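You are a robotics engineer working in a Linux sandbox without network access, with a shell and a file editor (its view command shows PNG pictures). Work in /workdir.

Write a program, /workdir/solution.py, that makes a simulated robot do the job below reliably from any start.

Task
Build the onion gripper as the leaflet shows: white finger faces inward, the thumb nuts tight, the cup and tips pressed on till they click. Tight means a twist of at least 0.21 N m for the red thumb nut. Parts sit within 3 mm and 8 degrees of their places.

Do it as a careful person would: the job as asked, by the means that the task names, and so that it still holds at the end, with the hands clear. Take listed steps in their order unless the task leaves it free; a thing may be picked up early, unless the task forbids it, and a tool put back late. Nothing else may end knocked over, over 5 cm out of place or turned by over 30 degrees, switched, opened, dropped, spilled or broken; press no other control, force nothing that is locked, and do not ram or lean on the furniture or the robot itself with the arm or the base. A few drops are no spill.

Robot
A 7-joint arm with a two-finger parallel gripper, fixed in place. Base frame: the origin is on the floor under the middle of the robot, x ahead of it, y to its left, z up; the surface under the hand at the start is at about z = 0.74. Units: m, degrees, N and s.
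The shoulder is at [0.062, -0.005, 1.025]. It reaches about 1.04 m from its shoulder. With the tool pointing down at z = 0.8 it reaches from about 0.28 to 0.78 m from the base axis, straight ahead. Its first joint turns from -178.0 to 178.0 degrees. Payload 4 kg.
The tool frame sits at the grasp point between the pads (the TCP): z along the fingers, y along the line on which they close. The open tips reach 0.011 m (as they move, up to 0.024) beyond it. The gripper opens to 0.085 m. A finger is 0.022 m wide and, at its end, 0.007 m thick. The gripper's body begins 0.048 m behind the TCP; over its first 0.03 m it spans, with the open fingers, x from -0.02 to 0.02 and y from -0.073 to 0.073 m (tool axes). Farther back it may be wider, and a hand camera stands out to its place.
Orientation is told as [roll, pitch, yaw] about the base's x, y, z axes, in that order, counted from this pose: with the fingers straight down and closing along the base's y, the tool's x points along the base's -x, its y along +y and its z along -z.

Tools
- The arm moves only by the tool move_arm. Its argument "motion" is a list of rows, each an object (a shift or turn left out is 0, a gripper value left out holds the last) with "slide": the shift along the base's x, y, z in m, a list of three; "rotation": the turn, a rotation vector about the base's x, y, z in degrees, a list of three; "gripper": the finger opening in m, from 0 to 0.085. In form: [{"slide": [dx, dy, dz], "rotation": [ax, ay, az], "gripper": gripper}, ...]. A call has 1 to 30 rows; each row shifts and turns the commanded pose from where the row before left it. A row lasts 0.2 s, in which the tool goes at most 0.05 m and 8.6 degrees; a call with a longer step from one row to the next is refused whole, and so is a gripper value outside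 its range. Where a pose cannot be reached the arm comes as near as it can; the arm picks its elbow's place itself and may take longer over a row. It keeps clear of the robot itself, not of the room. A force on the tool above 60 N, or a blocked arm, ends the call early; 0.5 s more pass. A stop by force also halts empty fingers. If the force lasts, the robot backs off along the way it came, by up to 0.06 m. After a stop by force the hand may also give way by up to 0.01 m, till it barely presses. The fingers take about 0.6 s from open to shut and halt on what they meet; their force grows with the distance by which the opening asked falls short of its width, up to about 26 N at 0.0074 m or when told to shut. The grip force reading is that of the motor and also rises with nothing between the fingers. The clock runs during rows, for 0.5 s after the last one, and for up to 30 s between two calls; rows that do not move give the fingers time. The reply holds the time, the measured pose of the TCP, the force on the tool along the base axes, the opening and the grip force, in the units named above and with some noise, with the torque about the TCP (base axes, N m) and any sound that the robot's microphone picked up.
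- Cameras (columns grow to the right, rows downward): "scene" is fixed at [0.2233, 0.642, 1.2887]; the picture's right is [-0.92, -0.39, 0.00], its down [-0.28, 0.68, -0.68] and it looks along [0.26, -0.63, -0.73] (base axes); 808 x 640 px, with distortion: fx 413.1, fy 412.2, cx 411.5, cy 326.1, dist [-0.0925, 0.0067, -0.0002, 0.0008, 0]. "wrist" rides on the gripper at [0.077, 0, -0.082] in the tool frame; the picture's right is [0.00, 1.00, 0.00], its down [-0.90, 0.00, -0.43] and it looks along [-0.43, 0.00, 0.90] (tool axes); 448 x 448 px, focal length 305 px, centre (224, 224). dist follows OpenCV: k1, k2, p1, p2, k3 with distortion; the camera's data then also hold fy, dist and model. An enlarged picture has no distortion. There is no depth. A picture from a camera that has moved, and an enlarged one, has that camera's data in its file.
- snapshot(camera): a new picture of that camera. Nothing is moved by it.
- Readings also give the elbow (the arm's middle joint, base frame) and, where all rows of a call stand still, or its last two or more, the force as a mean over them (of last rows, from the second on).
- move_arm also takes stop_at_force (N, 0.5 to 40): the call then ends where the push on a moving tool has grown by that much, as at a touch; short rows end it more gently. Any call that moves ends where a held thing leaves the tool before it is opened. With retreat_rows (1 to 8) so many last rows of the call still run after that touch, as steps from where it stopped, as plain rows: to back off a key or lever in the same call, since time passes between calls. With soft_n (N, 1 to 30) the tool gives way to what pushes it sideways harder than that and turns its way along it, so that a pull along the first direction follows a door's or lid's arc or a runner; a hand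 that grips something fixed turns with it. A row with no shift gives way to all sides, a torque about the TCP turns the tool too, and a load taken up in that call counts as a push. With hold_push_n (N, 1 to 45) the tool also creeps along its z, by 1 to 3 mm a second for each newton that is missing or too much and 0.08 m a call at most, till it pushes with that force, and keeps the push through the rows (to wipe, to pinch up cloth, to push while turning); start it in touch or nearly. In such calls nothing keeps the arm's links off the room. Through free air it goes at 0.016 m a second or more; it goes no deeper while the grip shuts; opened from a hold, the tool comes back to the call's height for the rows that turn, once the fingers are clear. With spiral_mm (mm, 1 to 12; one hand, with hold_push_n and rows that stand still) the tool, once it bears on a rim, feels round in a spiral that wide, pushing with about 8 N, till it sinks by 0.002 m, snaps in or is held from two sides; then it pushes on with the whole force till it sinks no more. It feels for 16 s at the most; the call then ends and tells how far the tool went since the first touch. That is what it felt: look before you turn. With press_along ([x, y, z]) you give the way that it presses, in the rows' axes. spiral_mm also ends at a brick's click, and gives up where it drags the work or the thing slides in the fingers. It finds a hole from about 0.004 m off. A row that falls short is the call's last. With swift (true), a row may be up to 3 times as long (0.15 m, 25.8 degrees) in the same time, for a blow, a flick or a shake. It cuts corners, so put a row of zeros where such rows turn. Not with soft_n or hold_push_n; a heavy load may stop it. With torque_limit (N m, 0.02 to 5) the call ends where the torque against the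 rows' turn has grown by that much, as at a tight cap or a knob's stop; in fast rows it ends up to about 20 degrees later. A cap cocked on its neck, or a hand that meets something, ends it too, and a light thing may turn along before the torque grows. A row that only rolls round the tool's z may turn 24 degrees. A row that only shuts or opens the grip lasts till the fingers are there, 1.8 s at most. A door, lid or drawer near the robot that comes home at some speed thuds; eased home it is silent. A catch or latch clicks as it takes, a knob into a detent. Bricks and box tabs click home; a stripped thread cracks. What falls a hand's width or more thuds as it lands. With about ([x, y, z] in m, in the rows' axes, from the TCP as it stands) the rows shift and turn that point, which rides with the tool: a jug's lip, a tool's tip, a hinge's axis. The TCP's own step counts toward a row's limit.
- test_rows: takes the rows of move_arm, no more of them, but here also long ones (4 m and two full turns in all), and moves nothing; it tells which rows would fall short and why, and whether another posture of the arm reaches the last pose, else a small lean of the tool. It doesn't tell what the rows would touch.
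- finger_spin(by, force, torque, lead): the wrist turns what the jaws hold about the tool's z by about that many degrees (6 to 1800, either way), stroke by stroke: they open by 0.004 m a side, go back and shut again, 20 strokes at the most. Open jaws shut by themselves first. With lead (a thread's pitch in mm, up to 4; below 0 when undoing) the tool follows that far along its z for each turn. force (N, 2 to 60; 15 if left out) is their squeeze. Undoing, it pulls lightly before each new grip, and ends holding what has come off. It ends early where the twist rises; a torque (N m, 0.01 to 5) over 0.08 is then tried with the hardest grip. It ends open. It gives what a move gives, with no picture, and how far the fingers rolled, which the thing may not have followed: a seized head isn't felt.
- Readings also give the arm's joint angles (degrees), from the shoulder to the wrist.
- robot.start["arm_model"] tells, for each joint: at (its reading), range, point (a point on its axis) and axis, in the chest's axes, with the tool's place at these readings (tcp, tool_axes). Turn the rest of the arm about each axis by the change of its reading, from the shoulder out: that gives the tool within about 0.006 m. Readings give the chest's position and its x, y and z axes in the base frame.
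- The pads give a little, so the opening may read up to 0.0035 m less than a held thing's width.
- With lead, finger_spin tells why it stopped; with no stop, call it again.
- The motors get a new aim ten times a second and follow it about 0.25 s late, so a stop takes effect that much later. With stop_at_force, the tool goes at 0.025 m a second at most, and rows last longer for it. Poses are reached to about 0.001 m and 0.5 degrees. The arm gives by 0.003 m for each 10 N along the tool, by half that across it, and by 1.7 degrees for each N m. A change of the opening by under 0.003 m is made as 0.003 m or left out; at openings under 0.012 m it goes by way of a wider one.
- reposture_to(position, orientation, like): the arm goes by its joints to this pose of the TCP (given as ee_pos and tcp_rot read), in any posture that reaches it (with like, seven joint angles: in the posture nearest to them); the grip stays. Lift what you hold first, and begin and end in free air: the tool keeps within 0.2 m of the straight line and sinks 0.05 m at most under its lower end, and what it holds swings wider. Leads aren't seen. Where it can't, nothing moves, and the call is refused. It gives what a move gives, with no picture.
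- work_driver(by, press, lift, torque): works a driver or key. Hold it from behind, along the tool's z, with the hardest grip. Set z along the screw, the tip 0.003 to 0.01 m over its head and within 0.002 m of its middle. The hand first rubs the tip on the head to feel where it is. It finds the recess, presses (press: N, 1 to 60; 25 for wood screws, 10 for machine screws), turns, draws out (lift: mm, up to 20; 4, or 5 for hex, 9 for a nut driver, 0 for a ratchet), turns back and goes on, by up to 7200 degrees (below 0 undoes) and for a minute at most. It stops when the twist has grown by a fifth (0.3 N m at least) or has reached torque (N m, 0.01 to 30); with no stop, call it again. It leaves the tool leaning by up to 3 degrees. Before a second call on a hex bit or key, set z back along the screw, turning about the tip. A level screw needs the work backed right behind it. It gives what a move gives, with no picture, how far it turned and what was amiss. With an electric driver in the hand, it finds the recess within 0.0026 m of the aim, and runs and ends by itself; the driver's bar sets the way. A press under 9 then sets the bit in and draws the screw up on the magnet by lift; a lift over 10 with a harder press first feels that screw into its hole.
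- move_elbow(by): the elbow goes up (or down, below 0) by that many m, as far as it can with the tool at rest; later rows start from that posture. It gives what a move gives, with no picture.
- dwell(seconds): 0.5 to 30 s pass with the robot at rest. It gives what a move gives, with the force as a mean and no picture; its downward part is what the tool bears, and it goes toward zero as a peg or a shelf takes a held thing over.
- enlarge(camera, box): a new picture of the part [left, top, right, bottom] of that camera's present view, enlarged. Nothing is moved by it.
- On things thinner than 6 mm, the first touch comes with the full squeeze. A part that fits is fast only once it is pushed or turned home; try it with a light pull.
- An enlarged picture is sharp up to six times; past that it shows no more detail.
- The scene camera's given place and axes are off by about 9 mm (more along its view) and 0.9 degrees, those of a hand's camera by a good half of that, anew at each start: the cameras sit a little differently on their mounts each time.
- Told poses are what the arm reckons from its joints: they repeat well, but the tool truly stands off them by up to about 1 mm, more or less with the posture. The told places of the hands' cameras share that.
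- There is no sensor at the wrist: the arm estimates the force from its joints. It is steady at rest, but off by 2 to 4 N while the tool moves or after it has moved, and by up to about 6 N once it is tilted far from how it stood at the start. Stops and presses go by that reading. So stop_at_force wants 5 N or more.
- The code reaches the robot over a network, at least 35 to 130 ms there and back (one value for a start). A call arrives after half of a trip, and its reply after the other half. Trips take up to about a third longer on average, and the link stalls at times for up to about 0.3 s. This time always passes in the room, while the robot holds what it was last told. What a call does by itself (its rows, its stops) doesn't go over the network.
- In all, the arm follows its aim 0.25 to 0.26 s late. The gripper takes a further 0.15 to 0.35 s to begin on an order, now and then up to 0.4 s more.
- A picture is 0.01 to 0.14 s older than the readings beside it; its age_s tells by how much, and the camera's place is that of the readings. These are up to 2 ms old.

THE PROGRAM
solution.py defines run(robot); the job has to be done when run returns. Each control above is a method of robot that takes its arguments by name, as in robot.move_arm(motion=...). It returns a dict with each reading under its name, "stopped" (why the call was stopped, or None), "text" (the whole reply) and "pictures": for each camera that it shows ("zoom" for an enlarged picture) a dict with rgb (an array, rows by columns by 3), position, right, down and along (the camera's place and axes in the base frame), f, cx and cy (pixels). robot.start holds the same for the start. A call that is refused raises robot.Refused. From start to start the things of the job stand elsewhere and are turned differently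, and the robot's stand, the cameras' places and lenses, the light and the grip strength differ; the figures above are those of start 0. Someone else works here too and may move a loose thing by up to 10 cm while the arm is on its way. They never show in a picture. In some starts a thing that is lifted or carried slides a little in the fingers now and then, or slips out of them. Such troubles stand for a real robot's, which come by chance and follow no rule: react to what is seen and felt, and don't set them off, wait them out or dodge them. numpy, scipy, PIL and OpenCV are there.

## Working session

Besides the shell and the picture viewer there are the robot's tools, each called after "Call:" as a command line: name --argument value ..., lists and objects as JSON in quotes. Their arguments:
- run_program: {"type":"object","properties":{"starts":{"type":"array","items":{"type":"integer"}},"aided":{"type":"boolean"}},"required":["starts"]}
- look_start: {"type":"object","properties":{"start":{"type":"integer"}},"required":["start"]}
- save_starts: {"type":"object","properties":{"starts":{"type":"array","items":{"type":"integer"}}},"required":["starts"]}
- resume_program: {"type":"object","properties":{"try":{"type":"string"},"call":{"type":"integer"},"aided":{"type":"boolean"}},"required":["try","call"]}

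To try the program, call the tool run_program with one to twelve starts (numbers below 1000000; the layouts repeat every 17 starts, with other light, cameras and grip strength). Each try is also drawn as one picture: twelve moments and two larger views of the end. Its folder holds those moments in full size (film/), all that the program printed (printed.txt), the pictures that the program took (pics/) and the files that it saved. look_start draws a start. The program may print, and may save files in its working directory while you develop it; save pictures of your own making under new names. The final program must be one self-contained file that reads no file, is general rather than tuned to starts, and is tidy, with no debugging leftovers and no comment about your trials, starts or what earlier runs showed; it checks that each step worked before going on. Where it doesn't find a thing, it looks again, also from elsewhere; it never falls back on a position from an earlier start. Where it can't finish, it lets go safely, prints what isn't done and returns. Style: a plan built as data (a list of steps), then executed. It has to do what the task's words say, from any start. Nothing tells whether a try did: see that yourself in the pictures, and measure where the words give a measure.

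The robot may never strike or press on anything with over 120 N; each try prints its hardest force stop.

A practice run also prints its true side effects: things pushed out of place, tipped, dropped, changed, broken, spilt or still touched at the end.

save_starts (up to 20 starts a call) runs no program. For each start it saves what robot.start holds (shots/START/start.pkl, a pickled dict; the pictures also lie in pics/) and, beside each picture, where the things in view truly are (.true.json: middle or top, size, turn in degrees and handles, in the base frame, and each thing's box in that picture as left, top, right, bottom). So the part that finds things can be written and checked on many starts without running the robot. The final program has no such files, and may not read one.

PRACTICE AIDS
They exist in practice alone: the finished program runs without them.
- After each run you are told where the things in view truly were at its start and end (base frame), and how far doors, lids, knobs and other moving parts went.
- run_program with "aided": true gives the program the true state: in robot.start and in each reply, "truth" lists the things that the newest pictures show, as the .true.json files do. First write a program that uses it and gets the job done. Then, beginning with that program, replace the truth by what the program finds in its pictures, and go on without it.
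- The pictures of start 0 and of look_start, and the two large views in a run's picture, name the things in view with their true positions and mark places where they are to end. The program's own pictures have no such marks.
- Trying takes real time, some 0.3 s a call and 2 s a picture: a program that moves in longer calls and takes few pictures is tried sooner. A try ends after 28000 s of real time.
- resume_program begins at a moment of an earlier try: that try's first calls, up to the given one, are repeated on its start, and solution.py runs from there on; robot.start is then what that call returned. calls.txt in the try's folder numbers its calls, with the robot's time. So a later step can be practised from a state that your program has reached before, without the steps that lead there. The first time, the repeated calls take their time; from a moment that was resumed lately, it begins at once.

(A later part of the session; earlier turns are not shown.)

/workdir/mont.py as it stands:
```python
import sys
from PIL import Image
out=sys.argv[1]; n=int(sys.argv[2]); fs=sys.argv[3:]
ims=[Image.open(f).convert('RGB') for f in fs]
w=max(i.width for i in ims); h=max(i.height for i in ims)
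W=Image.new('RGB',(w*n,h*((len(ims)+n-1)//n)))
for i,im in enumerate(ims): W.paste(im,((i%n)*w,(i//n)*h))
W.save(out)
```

View /workdir/pics/a.png

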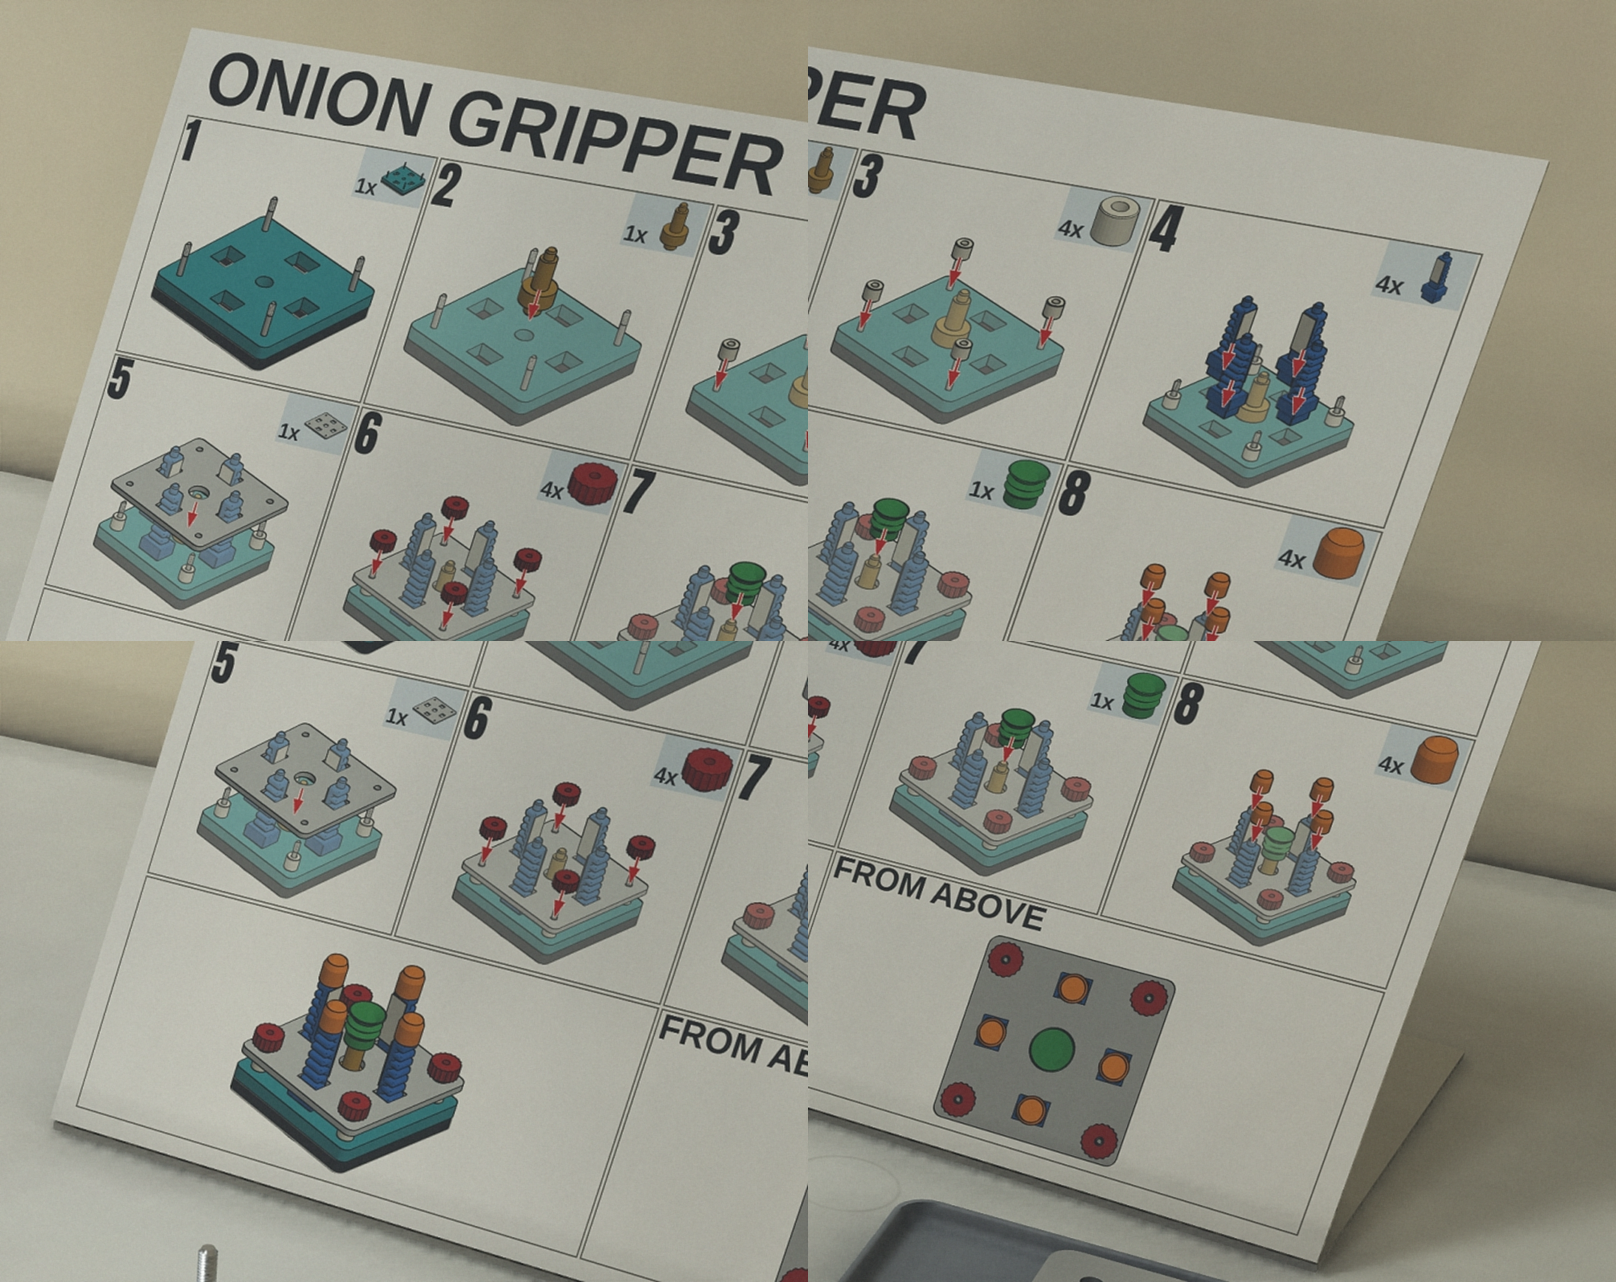

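View /workdir/pics/b.png

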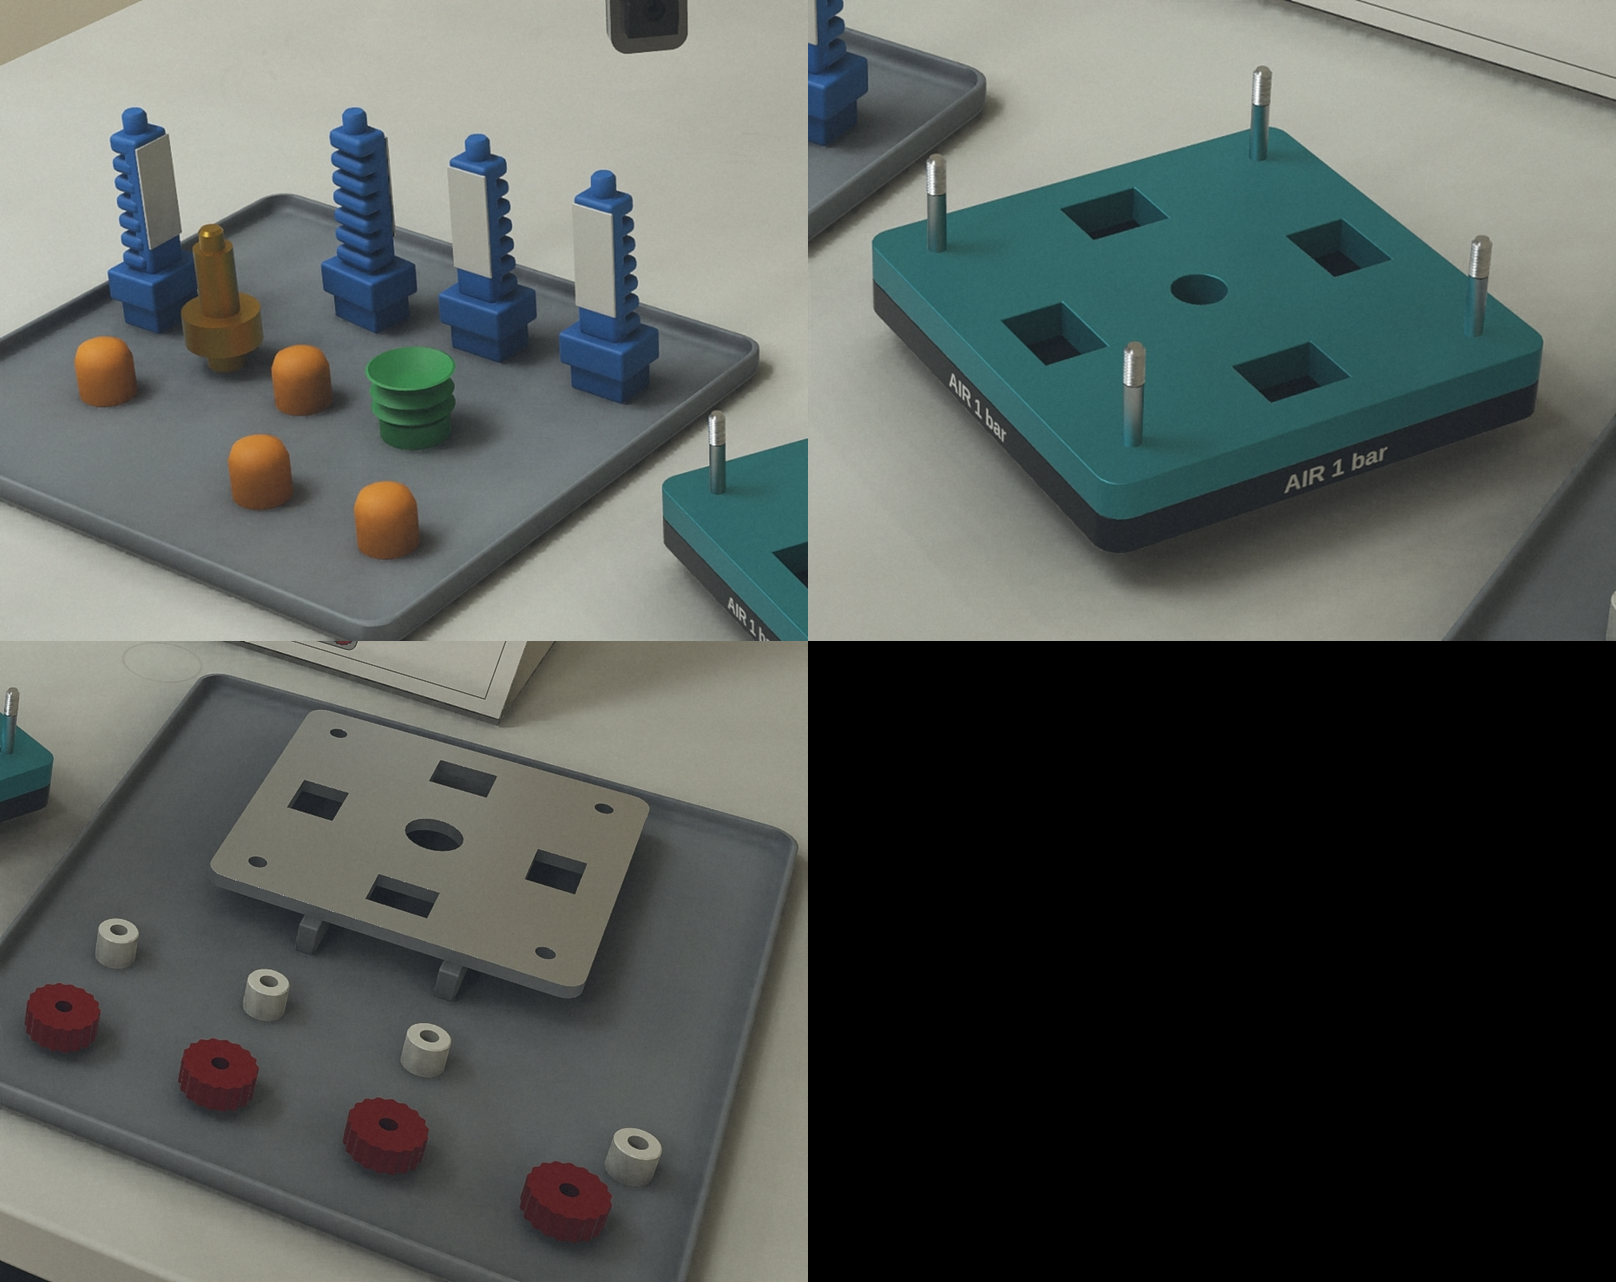

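```bash
cd /workdir; cat > lib0.py <<'EOF'
import numpy as np, pickle, time
from scipy.spatial.transform import Rotation as Rot
R0=np.diag([-1.,1.,-1.])
def rot_of(rpy): return Rot.from_euler('xyz',rpy,degrees=True).as_matrix()@R0
def rpy_of(R): return Rot.from_matrix(R@R0).as_euler('xyz',degrees=True)
def down(yaw): return rot_of([0,0,yaw])
class Arm:
    def __init__(s,robot):
        s.robot=robot; s.r=robot.start; s.p=np.array(s.r['ee_pos']); s.R=rot_of(s.r['tcp_rot']); s.log=[]
    def take(s,r):
        s.r=r; s.p=np.array(r['ee_pos']); s.R=rot_of(r['tcp_rot']); return r
    def rows(s,p,R,step=0.04,rv=None,astep=8):
        d=np.array(p)-s.p
        if rv is None: rv=Rot.from_matrix(R@s.R.T).as_rotvec(degrees=True)
        n=int(max(1,np.ceil(np.linalg.norm(d)/step),np.ceil(np.linalg.norm(rv)/astep)))
        return [{'slide':list(d/n),'rotation':list(np.array(rv)/n)} for i in range(n)]
    def go(s,p,R=None,step=0.04,rv=None,grip=None,astep=8,**kw):
        if R is None: R=s.R
        rows=s.rows(p,R,step,rv,astep)
        if grip is not None:
            for r in rows: r['gripper']=grip
        for i in range(0,len(rows),30):
            r=s.take(s.robot.move_arm(motion=rows[i:i+30],**kw))
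            if r['stopped']: print('STOP',r['stopped']); break
        return r
    def grip(s,w): return s.take(s.robot.move_arm(motion=[{'gripper':w}]))
    def show(s,tag=''):
        r=s.r; print(tag,'t',r['clock'],'p',r['ee_pos'],r['tcp_rot'],'F',r['contact_force'],'M',r['moment'],'g',r['grip_width'],r['finger_force'],'q',r['joint angles'],r['stopped'], {k:v for k,v in r.items() if k not in ('clock','ee_pos','tcp_rot','contact_force','moment','grip_width','finger_force','joint angles','stopped','text','pictures','elbow','chest position','chest axes','truth','arm_model',"joints allow a turn about the tool's z of")})
    def snap(s,cam='wrist',tag=''):
        p=s.robot.snapshot(camera=cam)['pictures'][cam]; s.log.append((tag,s.p,s.R,p)); return p
    def zoom(s,box,cam='wrist',tag=''):
        p=s.robot.enlarge(camera=cam,box=[int(b) for b in box])['pictures']['zoom']; s.log.append((tag,s.p,s.R,p)); return p
    def save(s,fn='log.pkl'): pickle.dump(s.log,open(fn,'wb'))
def project(c,P):
    d=np.atleast_2d(P)-c['position']; x=d@c['right']/(d@c['along']); y=d@c['down']/(d@c['along'])
    if 'dist' in c:
        k1,k2,p1,p2,k3=c['dist']; r2=x*x+y*y; g=1+k1*r2+k2*r2**2+k3*r2**3
        x,y=x*g+2*p1*x*y+p2*(r2+2*x*x), y*g+p1*(r2+2*y*y)+2*p2*x*y
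    return np.stack([c['f']*x+c['cx'],c.get('fy',c['f'])*y+c['cy']],1)
def ray(c,uv):
    uv=np.atleast_2d(uv).astype(float)
    return np.outer((uv[:,0]-c['cx'])/c['f'],c['right'])+np.outer((uv[:,1]-c['cy'])/c['f'],c['down'])+c['along']
def onplane(c,uv,z):
    d=ray(c,uv); return c['position']+d*((z-c['position'][2])/d[:,2])[:,None]
CAM=np.array([0.077,0,-0.082]); ALONG=np.array([-0.43,0,0.903])
def view_pose(target,R,dist):
    return np.array(target)-R@(CAM+ALONG*dist)
EOF
cat > solution.py <<'EOF'
import sys; sys.path.insert(0,'/workdir')
from lib0 import *
def run(robot):
    a=Arm(robot)
    def look(t,R,dist,size,tag):
        p=view_pose(t,R,dist); a.go(p,R); a.show(tag)
        c=a.snap(tag=tag); uv=project(c,t)[0]; h=size/2*c['f']/dist
        a.zoom([max(0,uv[0]-h),max(0,uv[1]-h),min(448,uv[0]+h),min(448,uv[1]+h)],tag=tag+'z')
    a.go([0.45,0.25,1.0],down(-45))
    for yaw in (-45,-90,-135,-180):
        look([0.473,0.261,0.774],down(yaw),0.22,0.22,'palm')
    a.go([0.5,0.2,1.0],down(-90))
    a.go([0.5,0.2,1.0],down(-45))
    for yaw in (-45,-90):
        look([0.705,0.133,0.764],down(yaw),0.22,0.22,'plate')
    look([0.551,0.111,0.758],down(-45),0.17,0.05,'sleeve')
    look([0.554,0.026,0.758],down(-45),0.17,0.05,'nut')
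    a.go([0.5,0.2,1.0],down(-45))
    look([0.389,0.441,0.80],down(-47),0.25,0.1,'finger')
    look([0.389,0.441,0.80],down(43),0.25,0.1,'finger')
    a.go([0.5,0.2,1.0],down(0))
    for w in (0.06,0.04,0.02,0.0):
        a.grip(w); a.show('grip'); a.snap(tag='g%g'%w)
        c=robot.start['pictures']['scene']; uv=project(c,a.p+[0,0,0.06])[0]
        a.zoom([uv[0]-90,uv[1]-72,uv[0]+90,uv[1]+72],'scene',tag='sg')
    a.go([0.5,0.2,1.0],down(-110))
    for w in (0.0,0.02,0.085):
        a.grip(w); a.show('grip')
        c=robot.start['pictures']['scene']; uv=project(c,a.p+[0,0,0.06])[0]
        a.zoom([uv[0]-90,uv[1]-72,uv[0]+90,uv[1]+72],'scene',tag='sg')
    a.save()
EOF
```

```text
(no output)
```

Call:
run_program --starts '[13]'

```text
start 13: the program ran to its end; ended at 44 s after 54 calls; force stops 0; side effects: none; picture: runs/003_start13/film.png
truly, at the start (base frame, m): gripper palm middle [0.473, 0.261, 0.774], turned -165.0 degrees; bellows finger middle [0.302, 0.524, 0.791], turned 126.0 degrees; bellows finger middle [0.215, 0.545, 0.791], turned 45.0 degrees; bellows finger middle [0.346, 0.486, 0.791], turned -47.0 degrees; bellows finger middle [0.389, 0.441, 0.791], turned -47.0 degrees; spacer sleeve middle [0.551, 0.111, 0.751], turned -45.0 degrees; spacer sleeve middle [0.595, 0.067, 0.751], turned -45.0 degrees; spacer sleeve middle [0.639, 0.023, 0.751], turned -45.0 degrees; spacer sleeve middle [0.681, -0.046, 0.751], turned -133.0 degrees; suction stem middle [0.239, 0.496, 0.775], turned -47.0 degrees; clamp plate middle [0.705, 0.133, 0.761], turned -45.0 degrees; red thumb nut middle [0.511, 0.069, 0.752], turned -45.0 degrees; finger tip middle [0.266, 0.457, 0.756], turned 67.0 degrees; red thumb nut middle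 [0.554, 0.026, 0.752], turned -45.0 degrees; finger tip middle [0.19, 0.483, 0.756], turned -37.0 degrees; red thumb nut middle [0.598, -0.018, 0.752], turned -45.0 degrees
truly, at the end (base frame, m): gripper palm middle [0.473, 0.261, 0.774], turned -165.0 degrees; bellows finger middle [0.302, 0.524, 0.791], turned 126.0 degrees; bellows finger middle [0.215, 0.545, 0.791], turned 45.0 degrees; bellows finger middle [0.346, 0.486, 0.791], turned -47.0 degrees; bellows finger middle [0.389, 0.441, 0.791], turned -47.0 degrees; spacer sleeve middle [0.551, 0.111, 0.751], turned -45.0 degrees; spacer sleeve middle [0.595, 0.067, 0.751], turned -45.0 degrees; spacer sleeve middle [0.639, 0.023, 0.751], turned -45.0 degrees; spacer sleeve middle [0.681, -0.046, 0.751], turned -133.0 degrees; suction stem middle [0.239, 0.496, 0.775], turned -47.0 degrees; clamp plate middle [0.705, 0.133, 0.761], turned -45.0 degrees; red thumb nut middle [0.511, 0.069, 0.752], turned -45.0 degrees; finger tip middle [0.266, 0.457, 0.756], turned 67.0 degrees; red thumb nut middle [0.554, 0.026, 0.752], turned -45.0 degrees; finger tip middle [0.19, 0.483, 0.756], turned -37.0 degrees; red thumb nut middle [0.598, -0.018, 0.752], turned -45.0 degrees
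 [0.0, -0.1, 179.8] F [-1.0, 1.7, -0.6] M [-0.17, -0.21, -0.05] g 0.0853 0.0 q [50.4, 37.1, 31.9, 88.6, -21.6, 60.6, -13.2] None {}
plate t 15.8 p [0.6925, 0.1448, 0.8807] [-0.2, 0.3, -45.1] F [1.0, -1.4, 0.3] M [0.25, 0.08, -0.11] g 0.0853 0.0 q [13.9, 55.1, 3.4, 48.7, -3.0, 76.6, 123.6] None {}
plate t 17.8 p [0.7048, 0.1517, 0.8802] [0.1, -0.1, -89.9] F [1.0, -1.8, -0.8] M [0.3, 0.06, -0.05] g 0.0853 0.1 q [17.0, 57.2, 11.4, 44.6, -9.7, 78.7, 81.2] None {}
sleeve t 19.8 p [0.5538, 0.1085, 0.8306] [0.2, -0.2, -45.2] F [1.3, -0.9, 1.6] M [0.2, 0.21, 0.01] g 0.0853 0.0 q [12.6, 39.7, 0.5, 91.9, -0.4, 48.2, 122.8] None {}
nut t 21.1 p [0.5566, 0.0227, 0.8295] [0.0, -0.1, -44.9] F [-0.5, 1.3, 1.5] M [-0.18, -0.02, -0.13] g 0.0853 0.0 q [2.9, 39.1, 0.6, 93.5, -0.5, 47.3, 133.0] None {}
finger t 25.5 p [0.3679, 0.4645, 0.9429] [0.0, -0.1, -47.3] F [0.9, -1.3, 1.4] M [0.33, 0.09, 0.0] g 0.0853 0.1 q [54.8, 38.4, -3.0, 70.8, 2.0, 70.9, 74.9] None {}
finger t 28.7 p [0.3666, 0.4197, 0.9453] [0.0, 0.2, 43.4] F [0.8, 1.6, 1.7] M [-0.25, 0.21, -0.1] g 0.0853 0.1 q [38.6, 36.1, -26.2, 78.8, 16.1, 69.0, 157.1] None {}
grip t 32.2 p [0.5007, 0.1997, 0.9995] [0.0, 0.2, 0.0] F [0.2, -1.0, 0.4] M [0.1, 0.02, -0.09] g 0.0603 0.1 q [14.7, 27.0, -15.0, 81.0, 7.0, 73.0, 149.8] None {'mean force': [0.17, -0.98, 0.33]}
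grip t 33.6 p [0.5007, 0.1997, 0.9995] [0.0, 0.2, 0.0] F [0.2, -1.0, 0.2] M [0.1, 0.02, -0.09] g 0.0403 0.1 q [14.7, 27.0, -15.0, 81.0, 7.0, 73.0, 149.8] None {'mean force': [0.18, -0.99, 0.3]}
grip t 35.0 p [0.5007, 0.1997, 0.9995] [0.0, 0.2, 0.0] F [0.1, -1.0, 0.4] M [0.09, 0.02, -0.09] g 0.0203 0.1 q [14.7, 27.0, -15.0, 81.0, 7.0, 73.0, 149.8] None {'mean force': [0.16, -0.96, 0.32]}
grip t 36.4 p [0.5007, 0.1997, 0.9995] [0.0, 0.2, 0.0] F [0.2, -1.0, 0.3] M [0.1, 0.02, -0.09] g 0.0 21.8 q [14.7, 27.0, -15.0, 81.0, 7.0, 73.0, 149.8] None {'mean force': [0.14, -0.93, 0.33]}
grip t 40.8 p [0.4989, 0.1997, 0.9993] [0.1, 0.0, -110.1] F [-2.0, -1.1, 1.0] M [0.21, -0.22, -0.11] g 0.0 22.6 q [31.3, 25.6, 10.8, 82.3, -4.8, 72.4, 49.7] None {'mean force': [-2.03, -1.13, 1.0]}
grip t 42.1 p [0.4989, 0.1997, 0.9993] [0.1, 0.0, -110.1] F [-2.1, -1.0, 1.0] M [0.19, -0.23, -0.11] g 0.02 0.0 q [31.3, 25.6, 10.8, 82.3, -4.8, 72.4, 49.7] None {'mean force': [-2.05, -1.13, 1.06]}
grip t 44.0 p [0.4989, 0.1997, 0.9993] [0.1, 0.0, -110.1] F [-2.0, -1.1, 1.2] M [0.21, -0.21, -0.11] g 0.0848 0.2 q [31.3, 25.6, 10.8, 82.3, -4.8, 72.4, 49.7] None {'mean force': [-2.06, -1.12, 1.09]}
```

```bash
cd /workdir; ls runs/003_start13/pics/*.png | xargs -n1 basename | tr '\n' ' '; python3 mont.py pics/a.png 4 $(ls runs/003_start13/pics/*zoom.png | head -10) runs/003_start13/pics/003_wrist.png; python3 mont.py pics/b.png 3 $(ls runs/003_start13/pics/*zoom.png | tail -7)
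```

```text
000_scene.png 000_wrist.png 003_wrist.png 004_zoom.png 007_wrist.png 008_zoom.png 010_wrist.png 011_zoom.png 013_wrist.png 014_zoom.png 019_wrist.png 020_zoom.png 023_wrist.png 024_zoom.png 026_wrist.png 027_zoom.png 029_wrist.png 030_zoom.png 034_wrist.png 035_zoom.png 038_wrist.png 039_zoom.png 042_wrist.png 043_zoom.png 045_wrist.png 046_zoom.png 049_wrist.png 050_zoom.png 052_wrist.png 053_zoom.png 057_zoom.png 059_zoom.png 061_zoom.png 
```

View /workdir/pics/a.png

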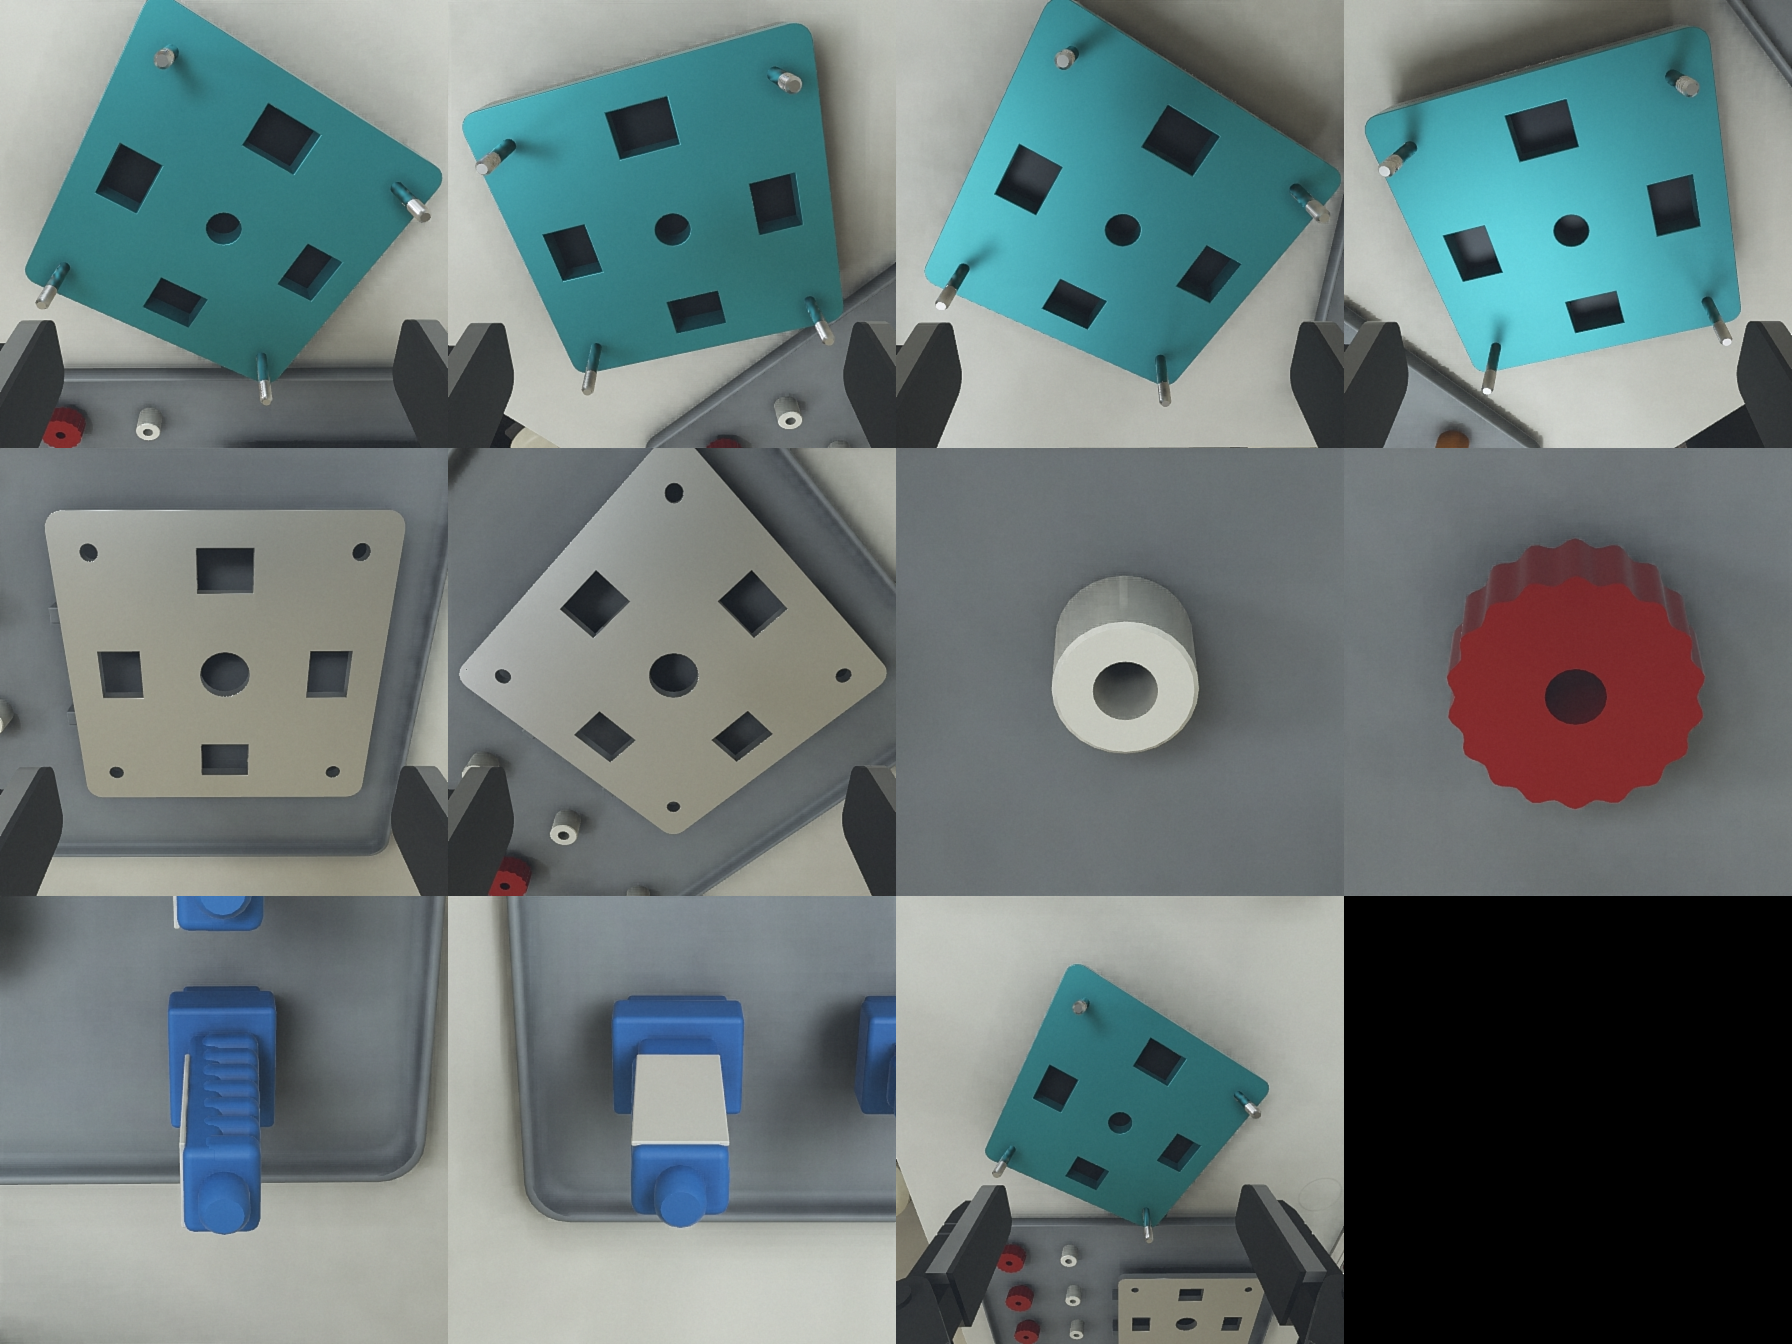

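View /workdir/pics/b.png

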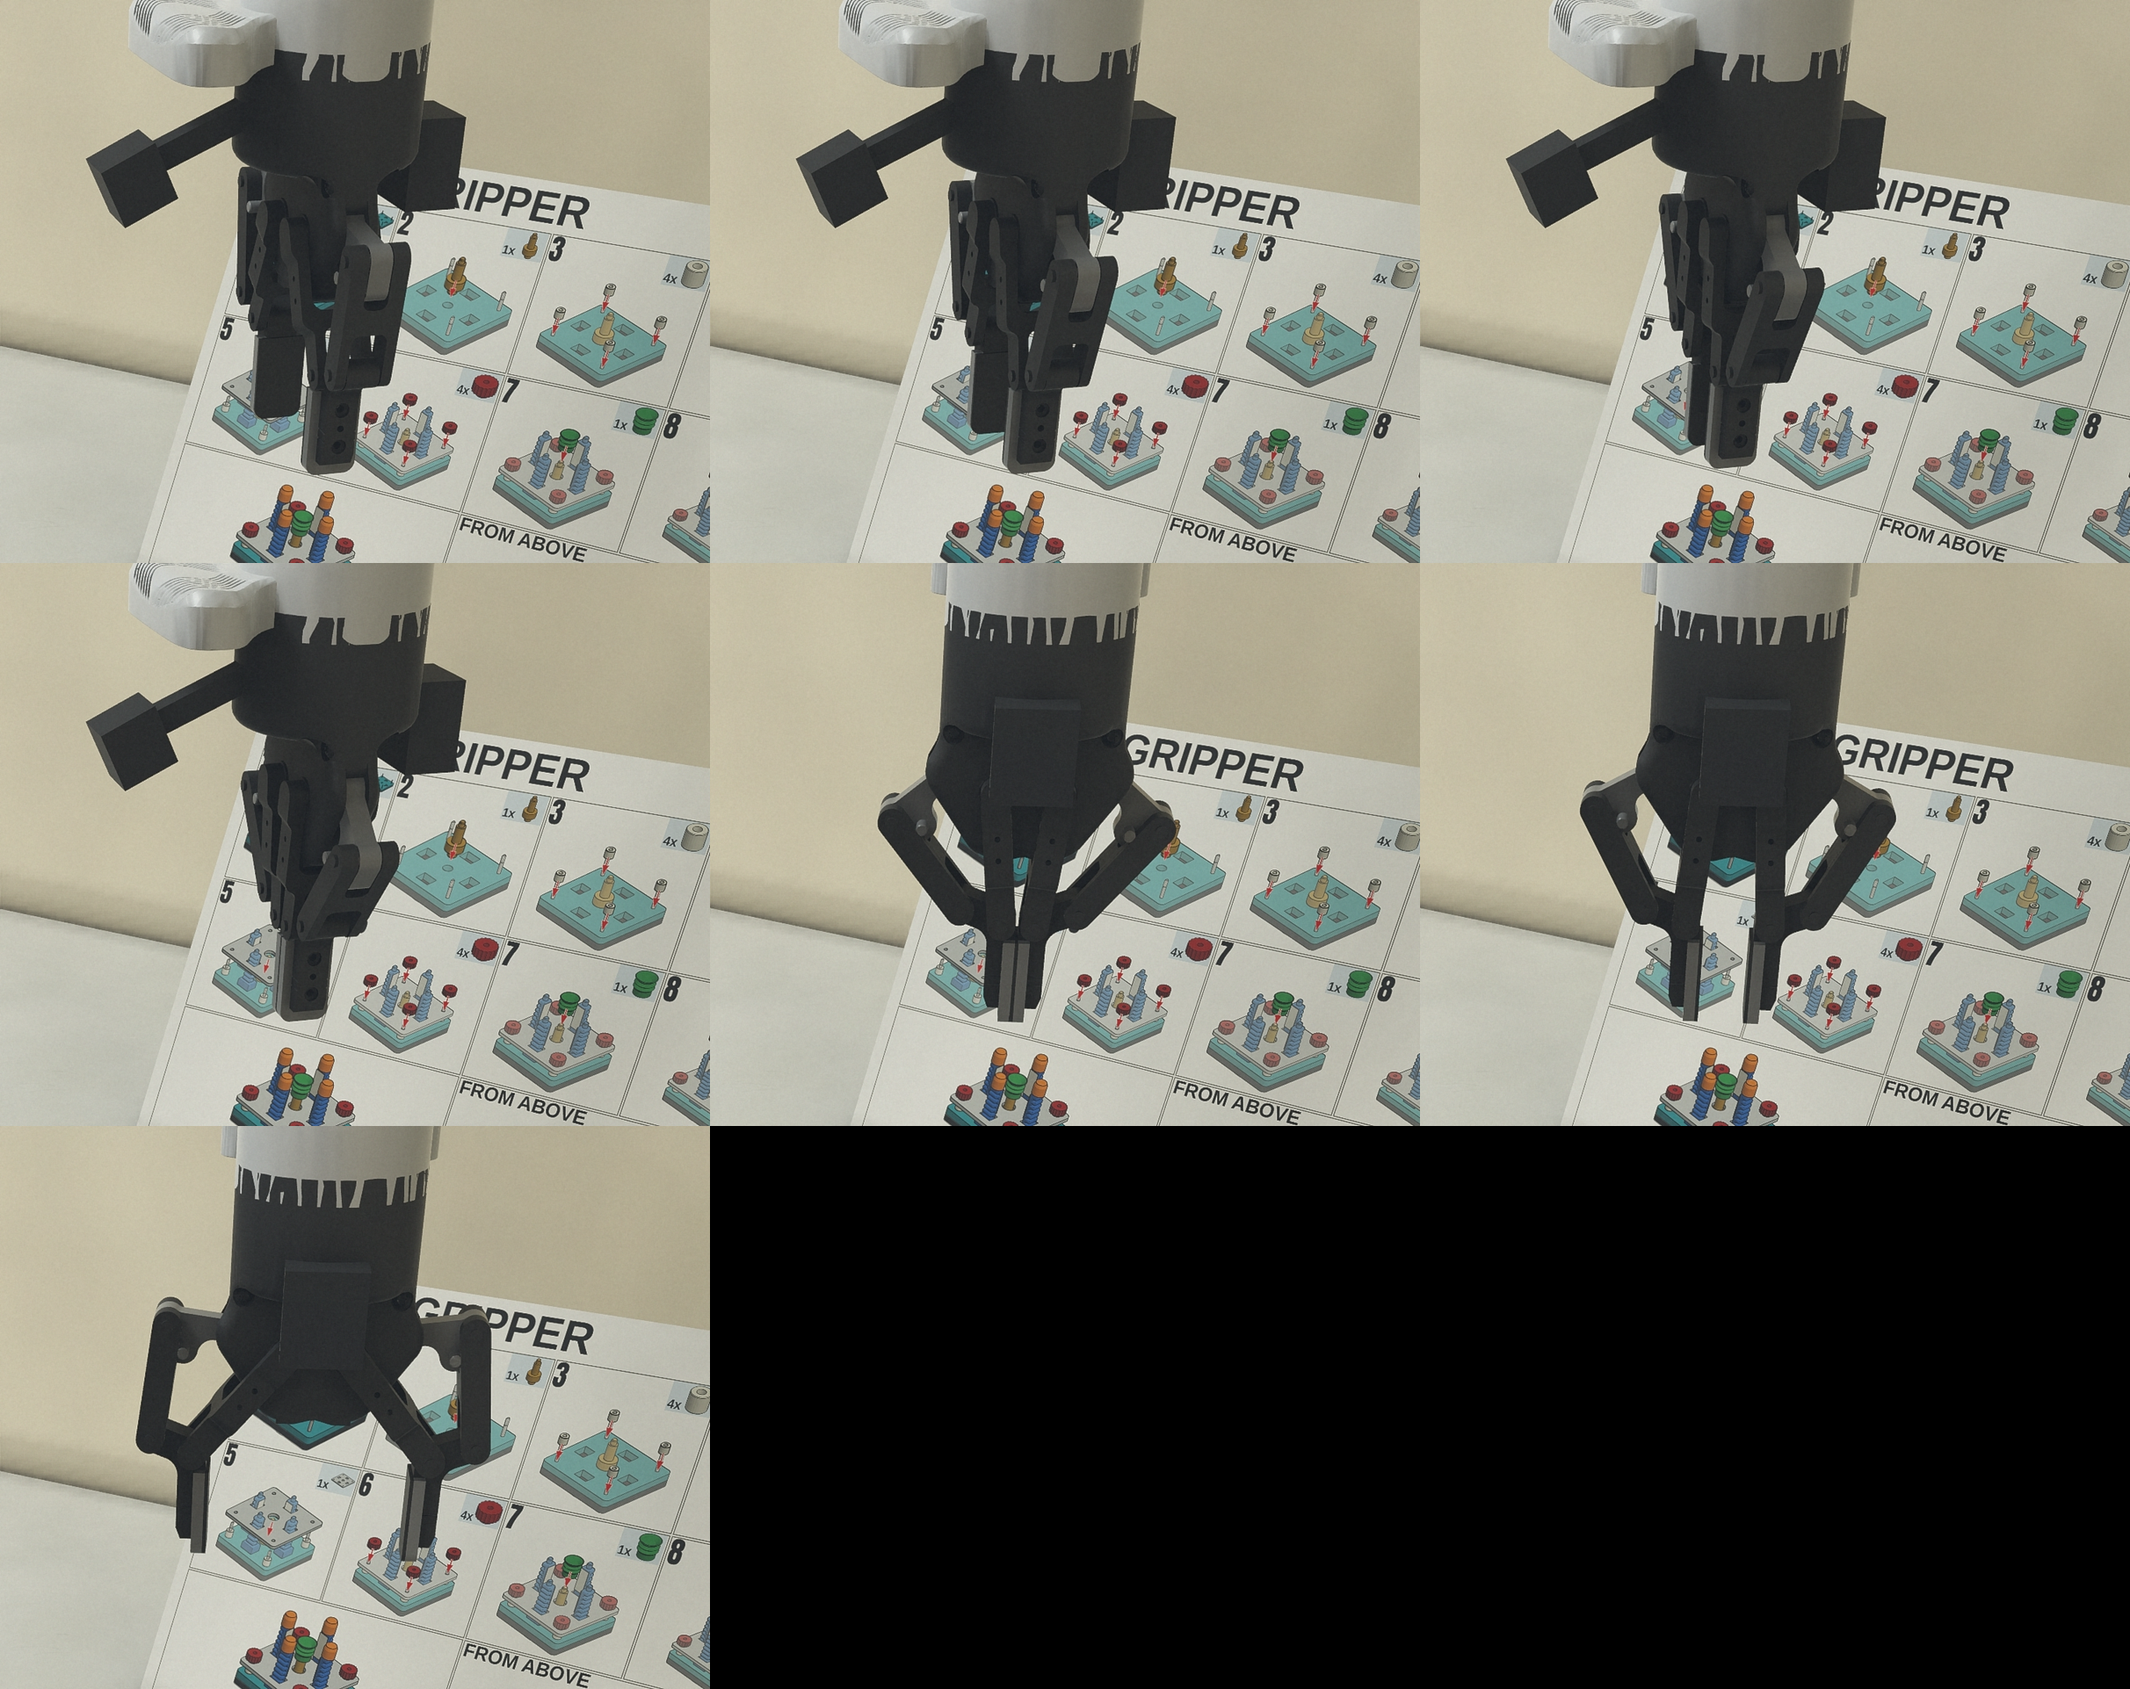

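```bash
cd /workdir; cat > m1.py <<'EOF'
from lib0 import *
import cv2
L=pickle.load(open('runs/003_start13/log.pkl','rb'))
def rectify(c,ctr,yaw,half,res):
    n=int(2*half/res); g=(np.arange(n)+.5)*res-half
    X,Y=np.meshgrid(g,g); cs,sn=np.cos(np.radians(yaw)),np.sin(np.radians(yaw))
    P=np.stack([ctr[0]+cs*X+sn*Y,ctr[1]+sn*X-cs*Y,np.full_like(X,ctr[2])],-1).reshape(-1,3)
    uv=project(c,P).astype(np.float32).reshape(n,n,2)-0.5
    return cv2.remap(c['rgb'],uv[...,0],uv[...,1],cv2.INTER_CUBIC)
ims=[]
for tag,p,R,c in L:
    if tag=='platez':
        ims.append(rectify(c,[0.705,0.133,0.764],-45,0.09,0.0002))
    if tag=='palmz' and len(ims)<2:
        ims.append(rectify(c,[0.473,0.261,0.774],-165,0.09,0.0002))
for im in ims:
    for k in range(0,900,50):
        im[k,::5]=(255,255,0); im[::5,k]=(255,255,0)
from PIL import Image
Image.fromarray(np.vstack([np.hstack(ims[:2]),np.hstack(ims[2:4])])).save('pics/a.png')
EOF
python3 m1.py
```

```text
(no output)
```

View /workdir/pics/a.png

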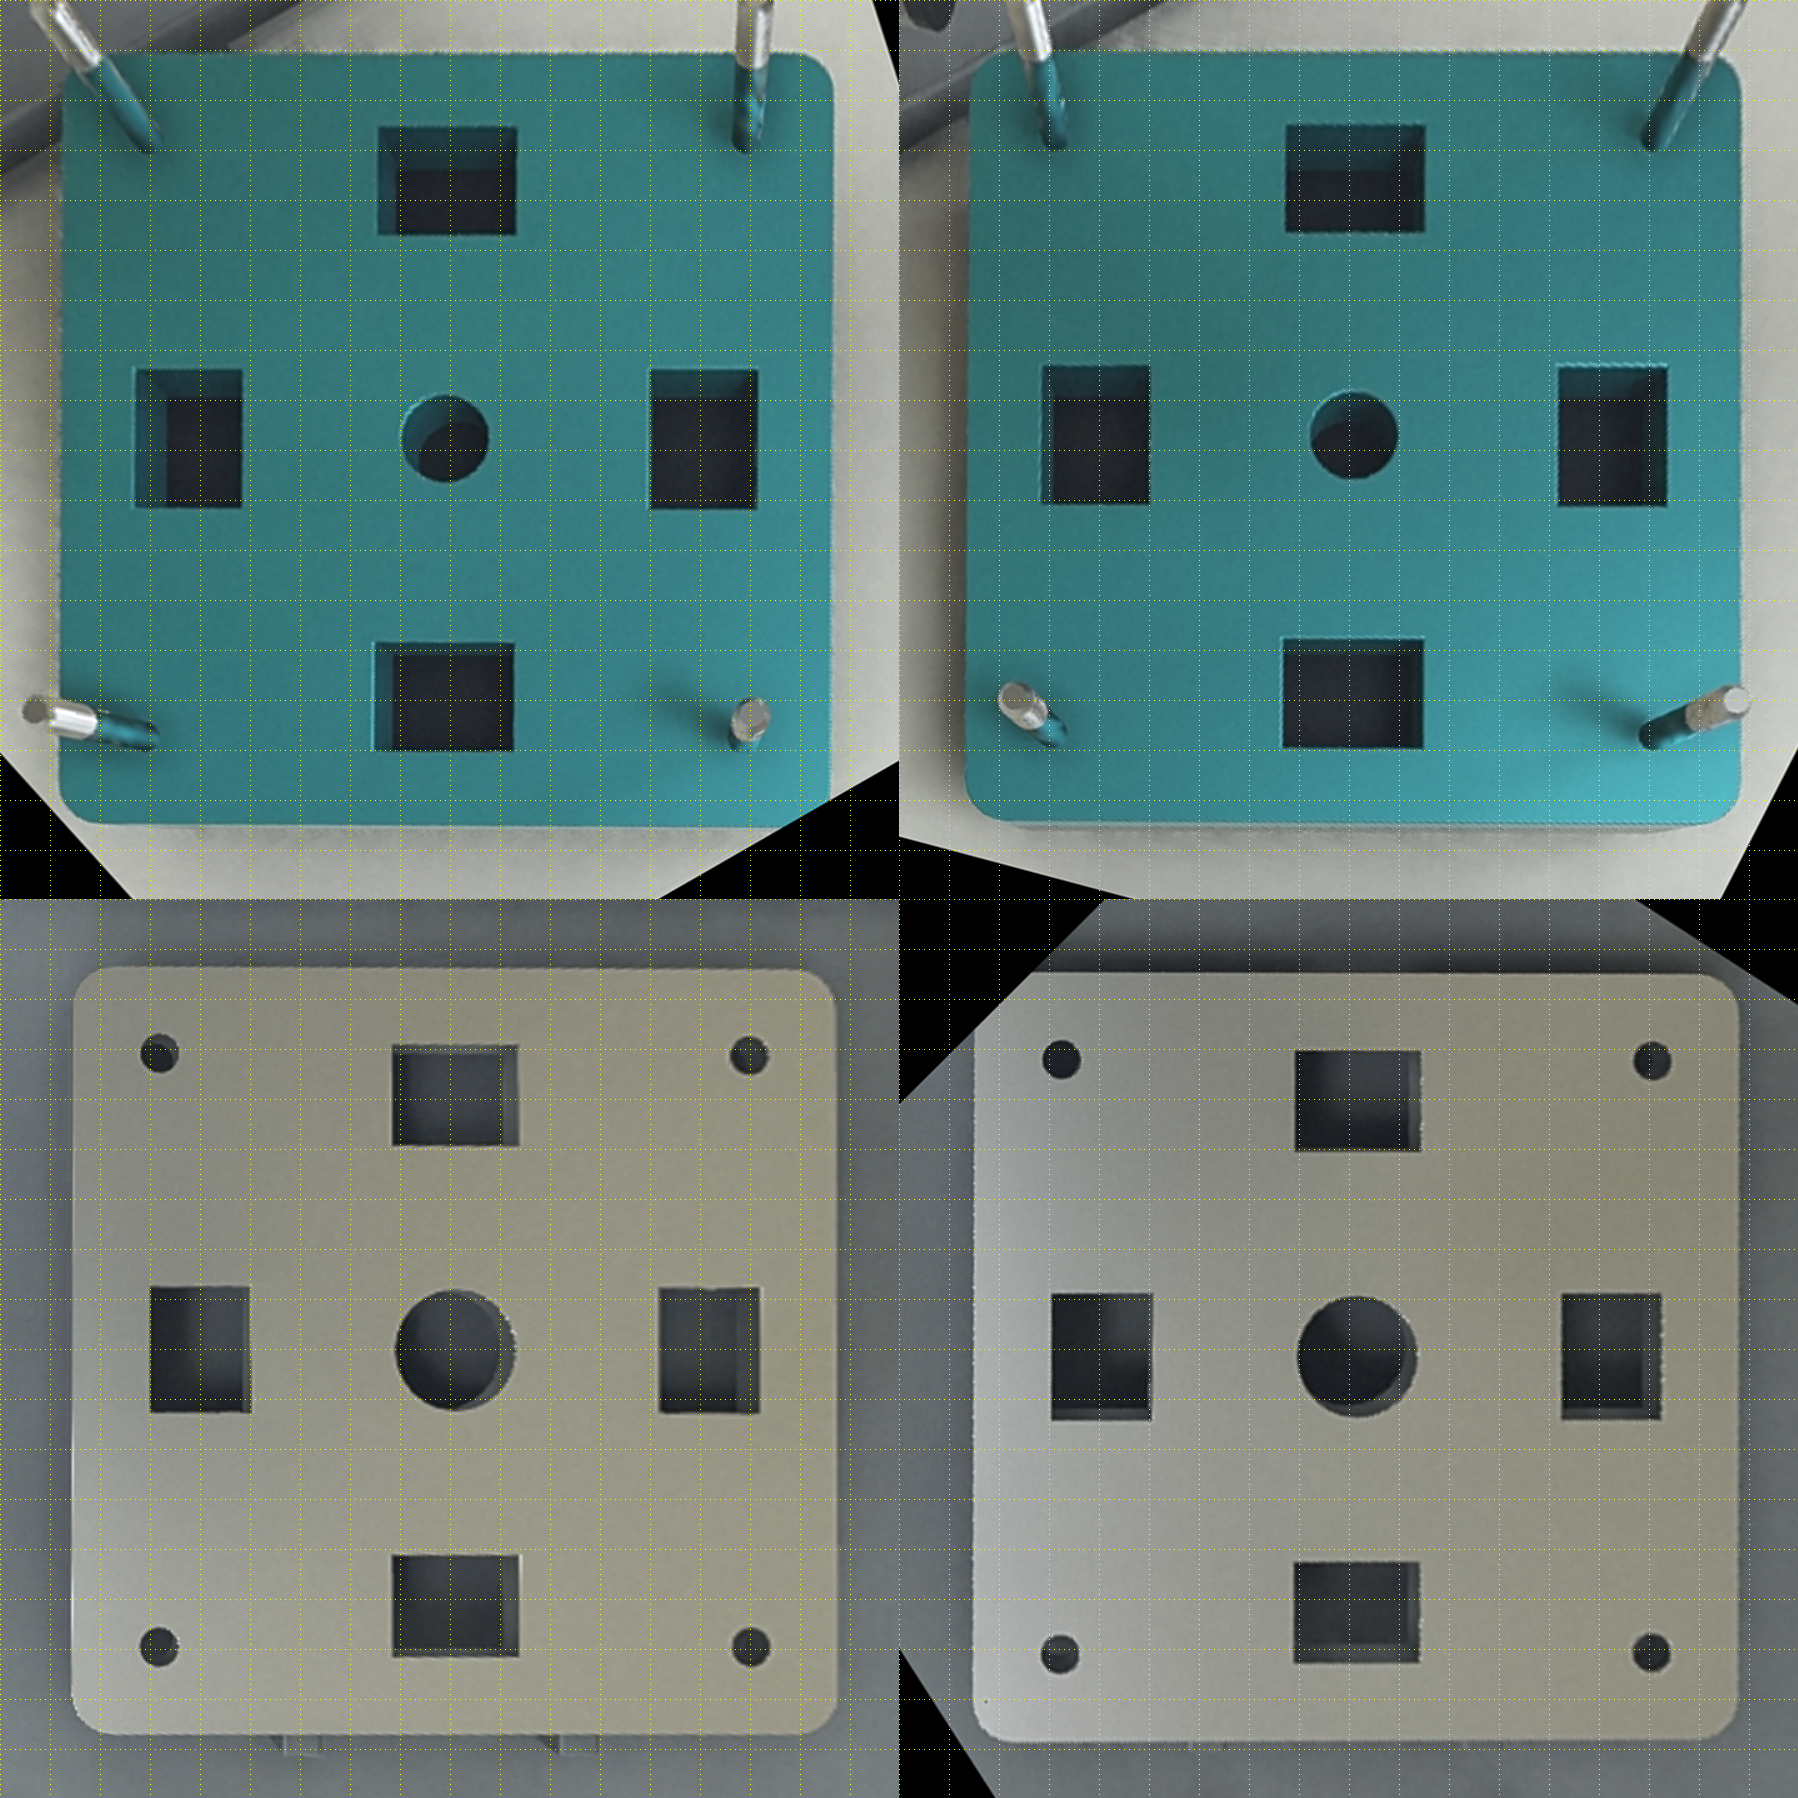

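```bash
cd /workdir; cat > m2.py <<'EOF'
from lib0 import *
import cv2, json
from PIL import Image
ims=[]
for s in range(17):
    d=pickle.load(open(f'shots/{s}/start.pkl','rb'))
    ims.append(d['pictures']['wrist']['rgb'])
ims.append(ims[0]*0)
Image.fromarray(np.vstack([np.hstack(ims[i*6:i*6+6]) for i in range(3)])).save('pics/a.png')
EOF
python3 m2.py
```

```text
(no output)
```

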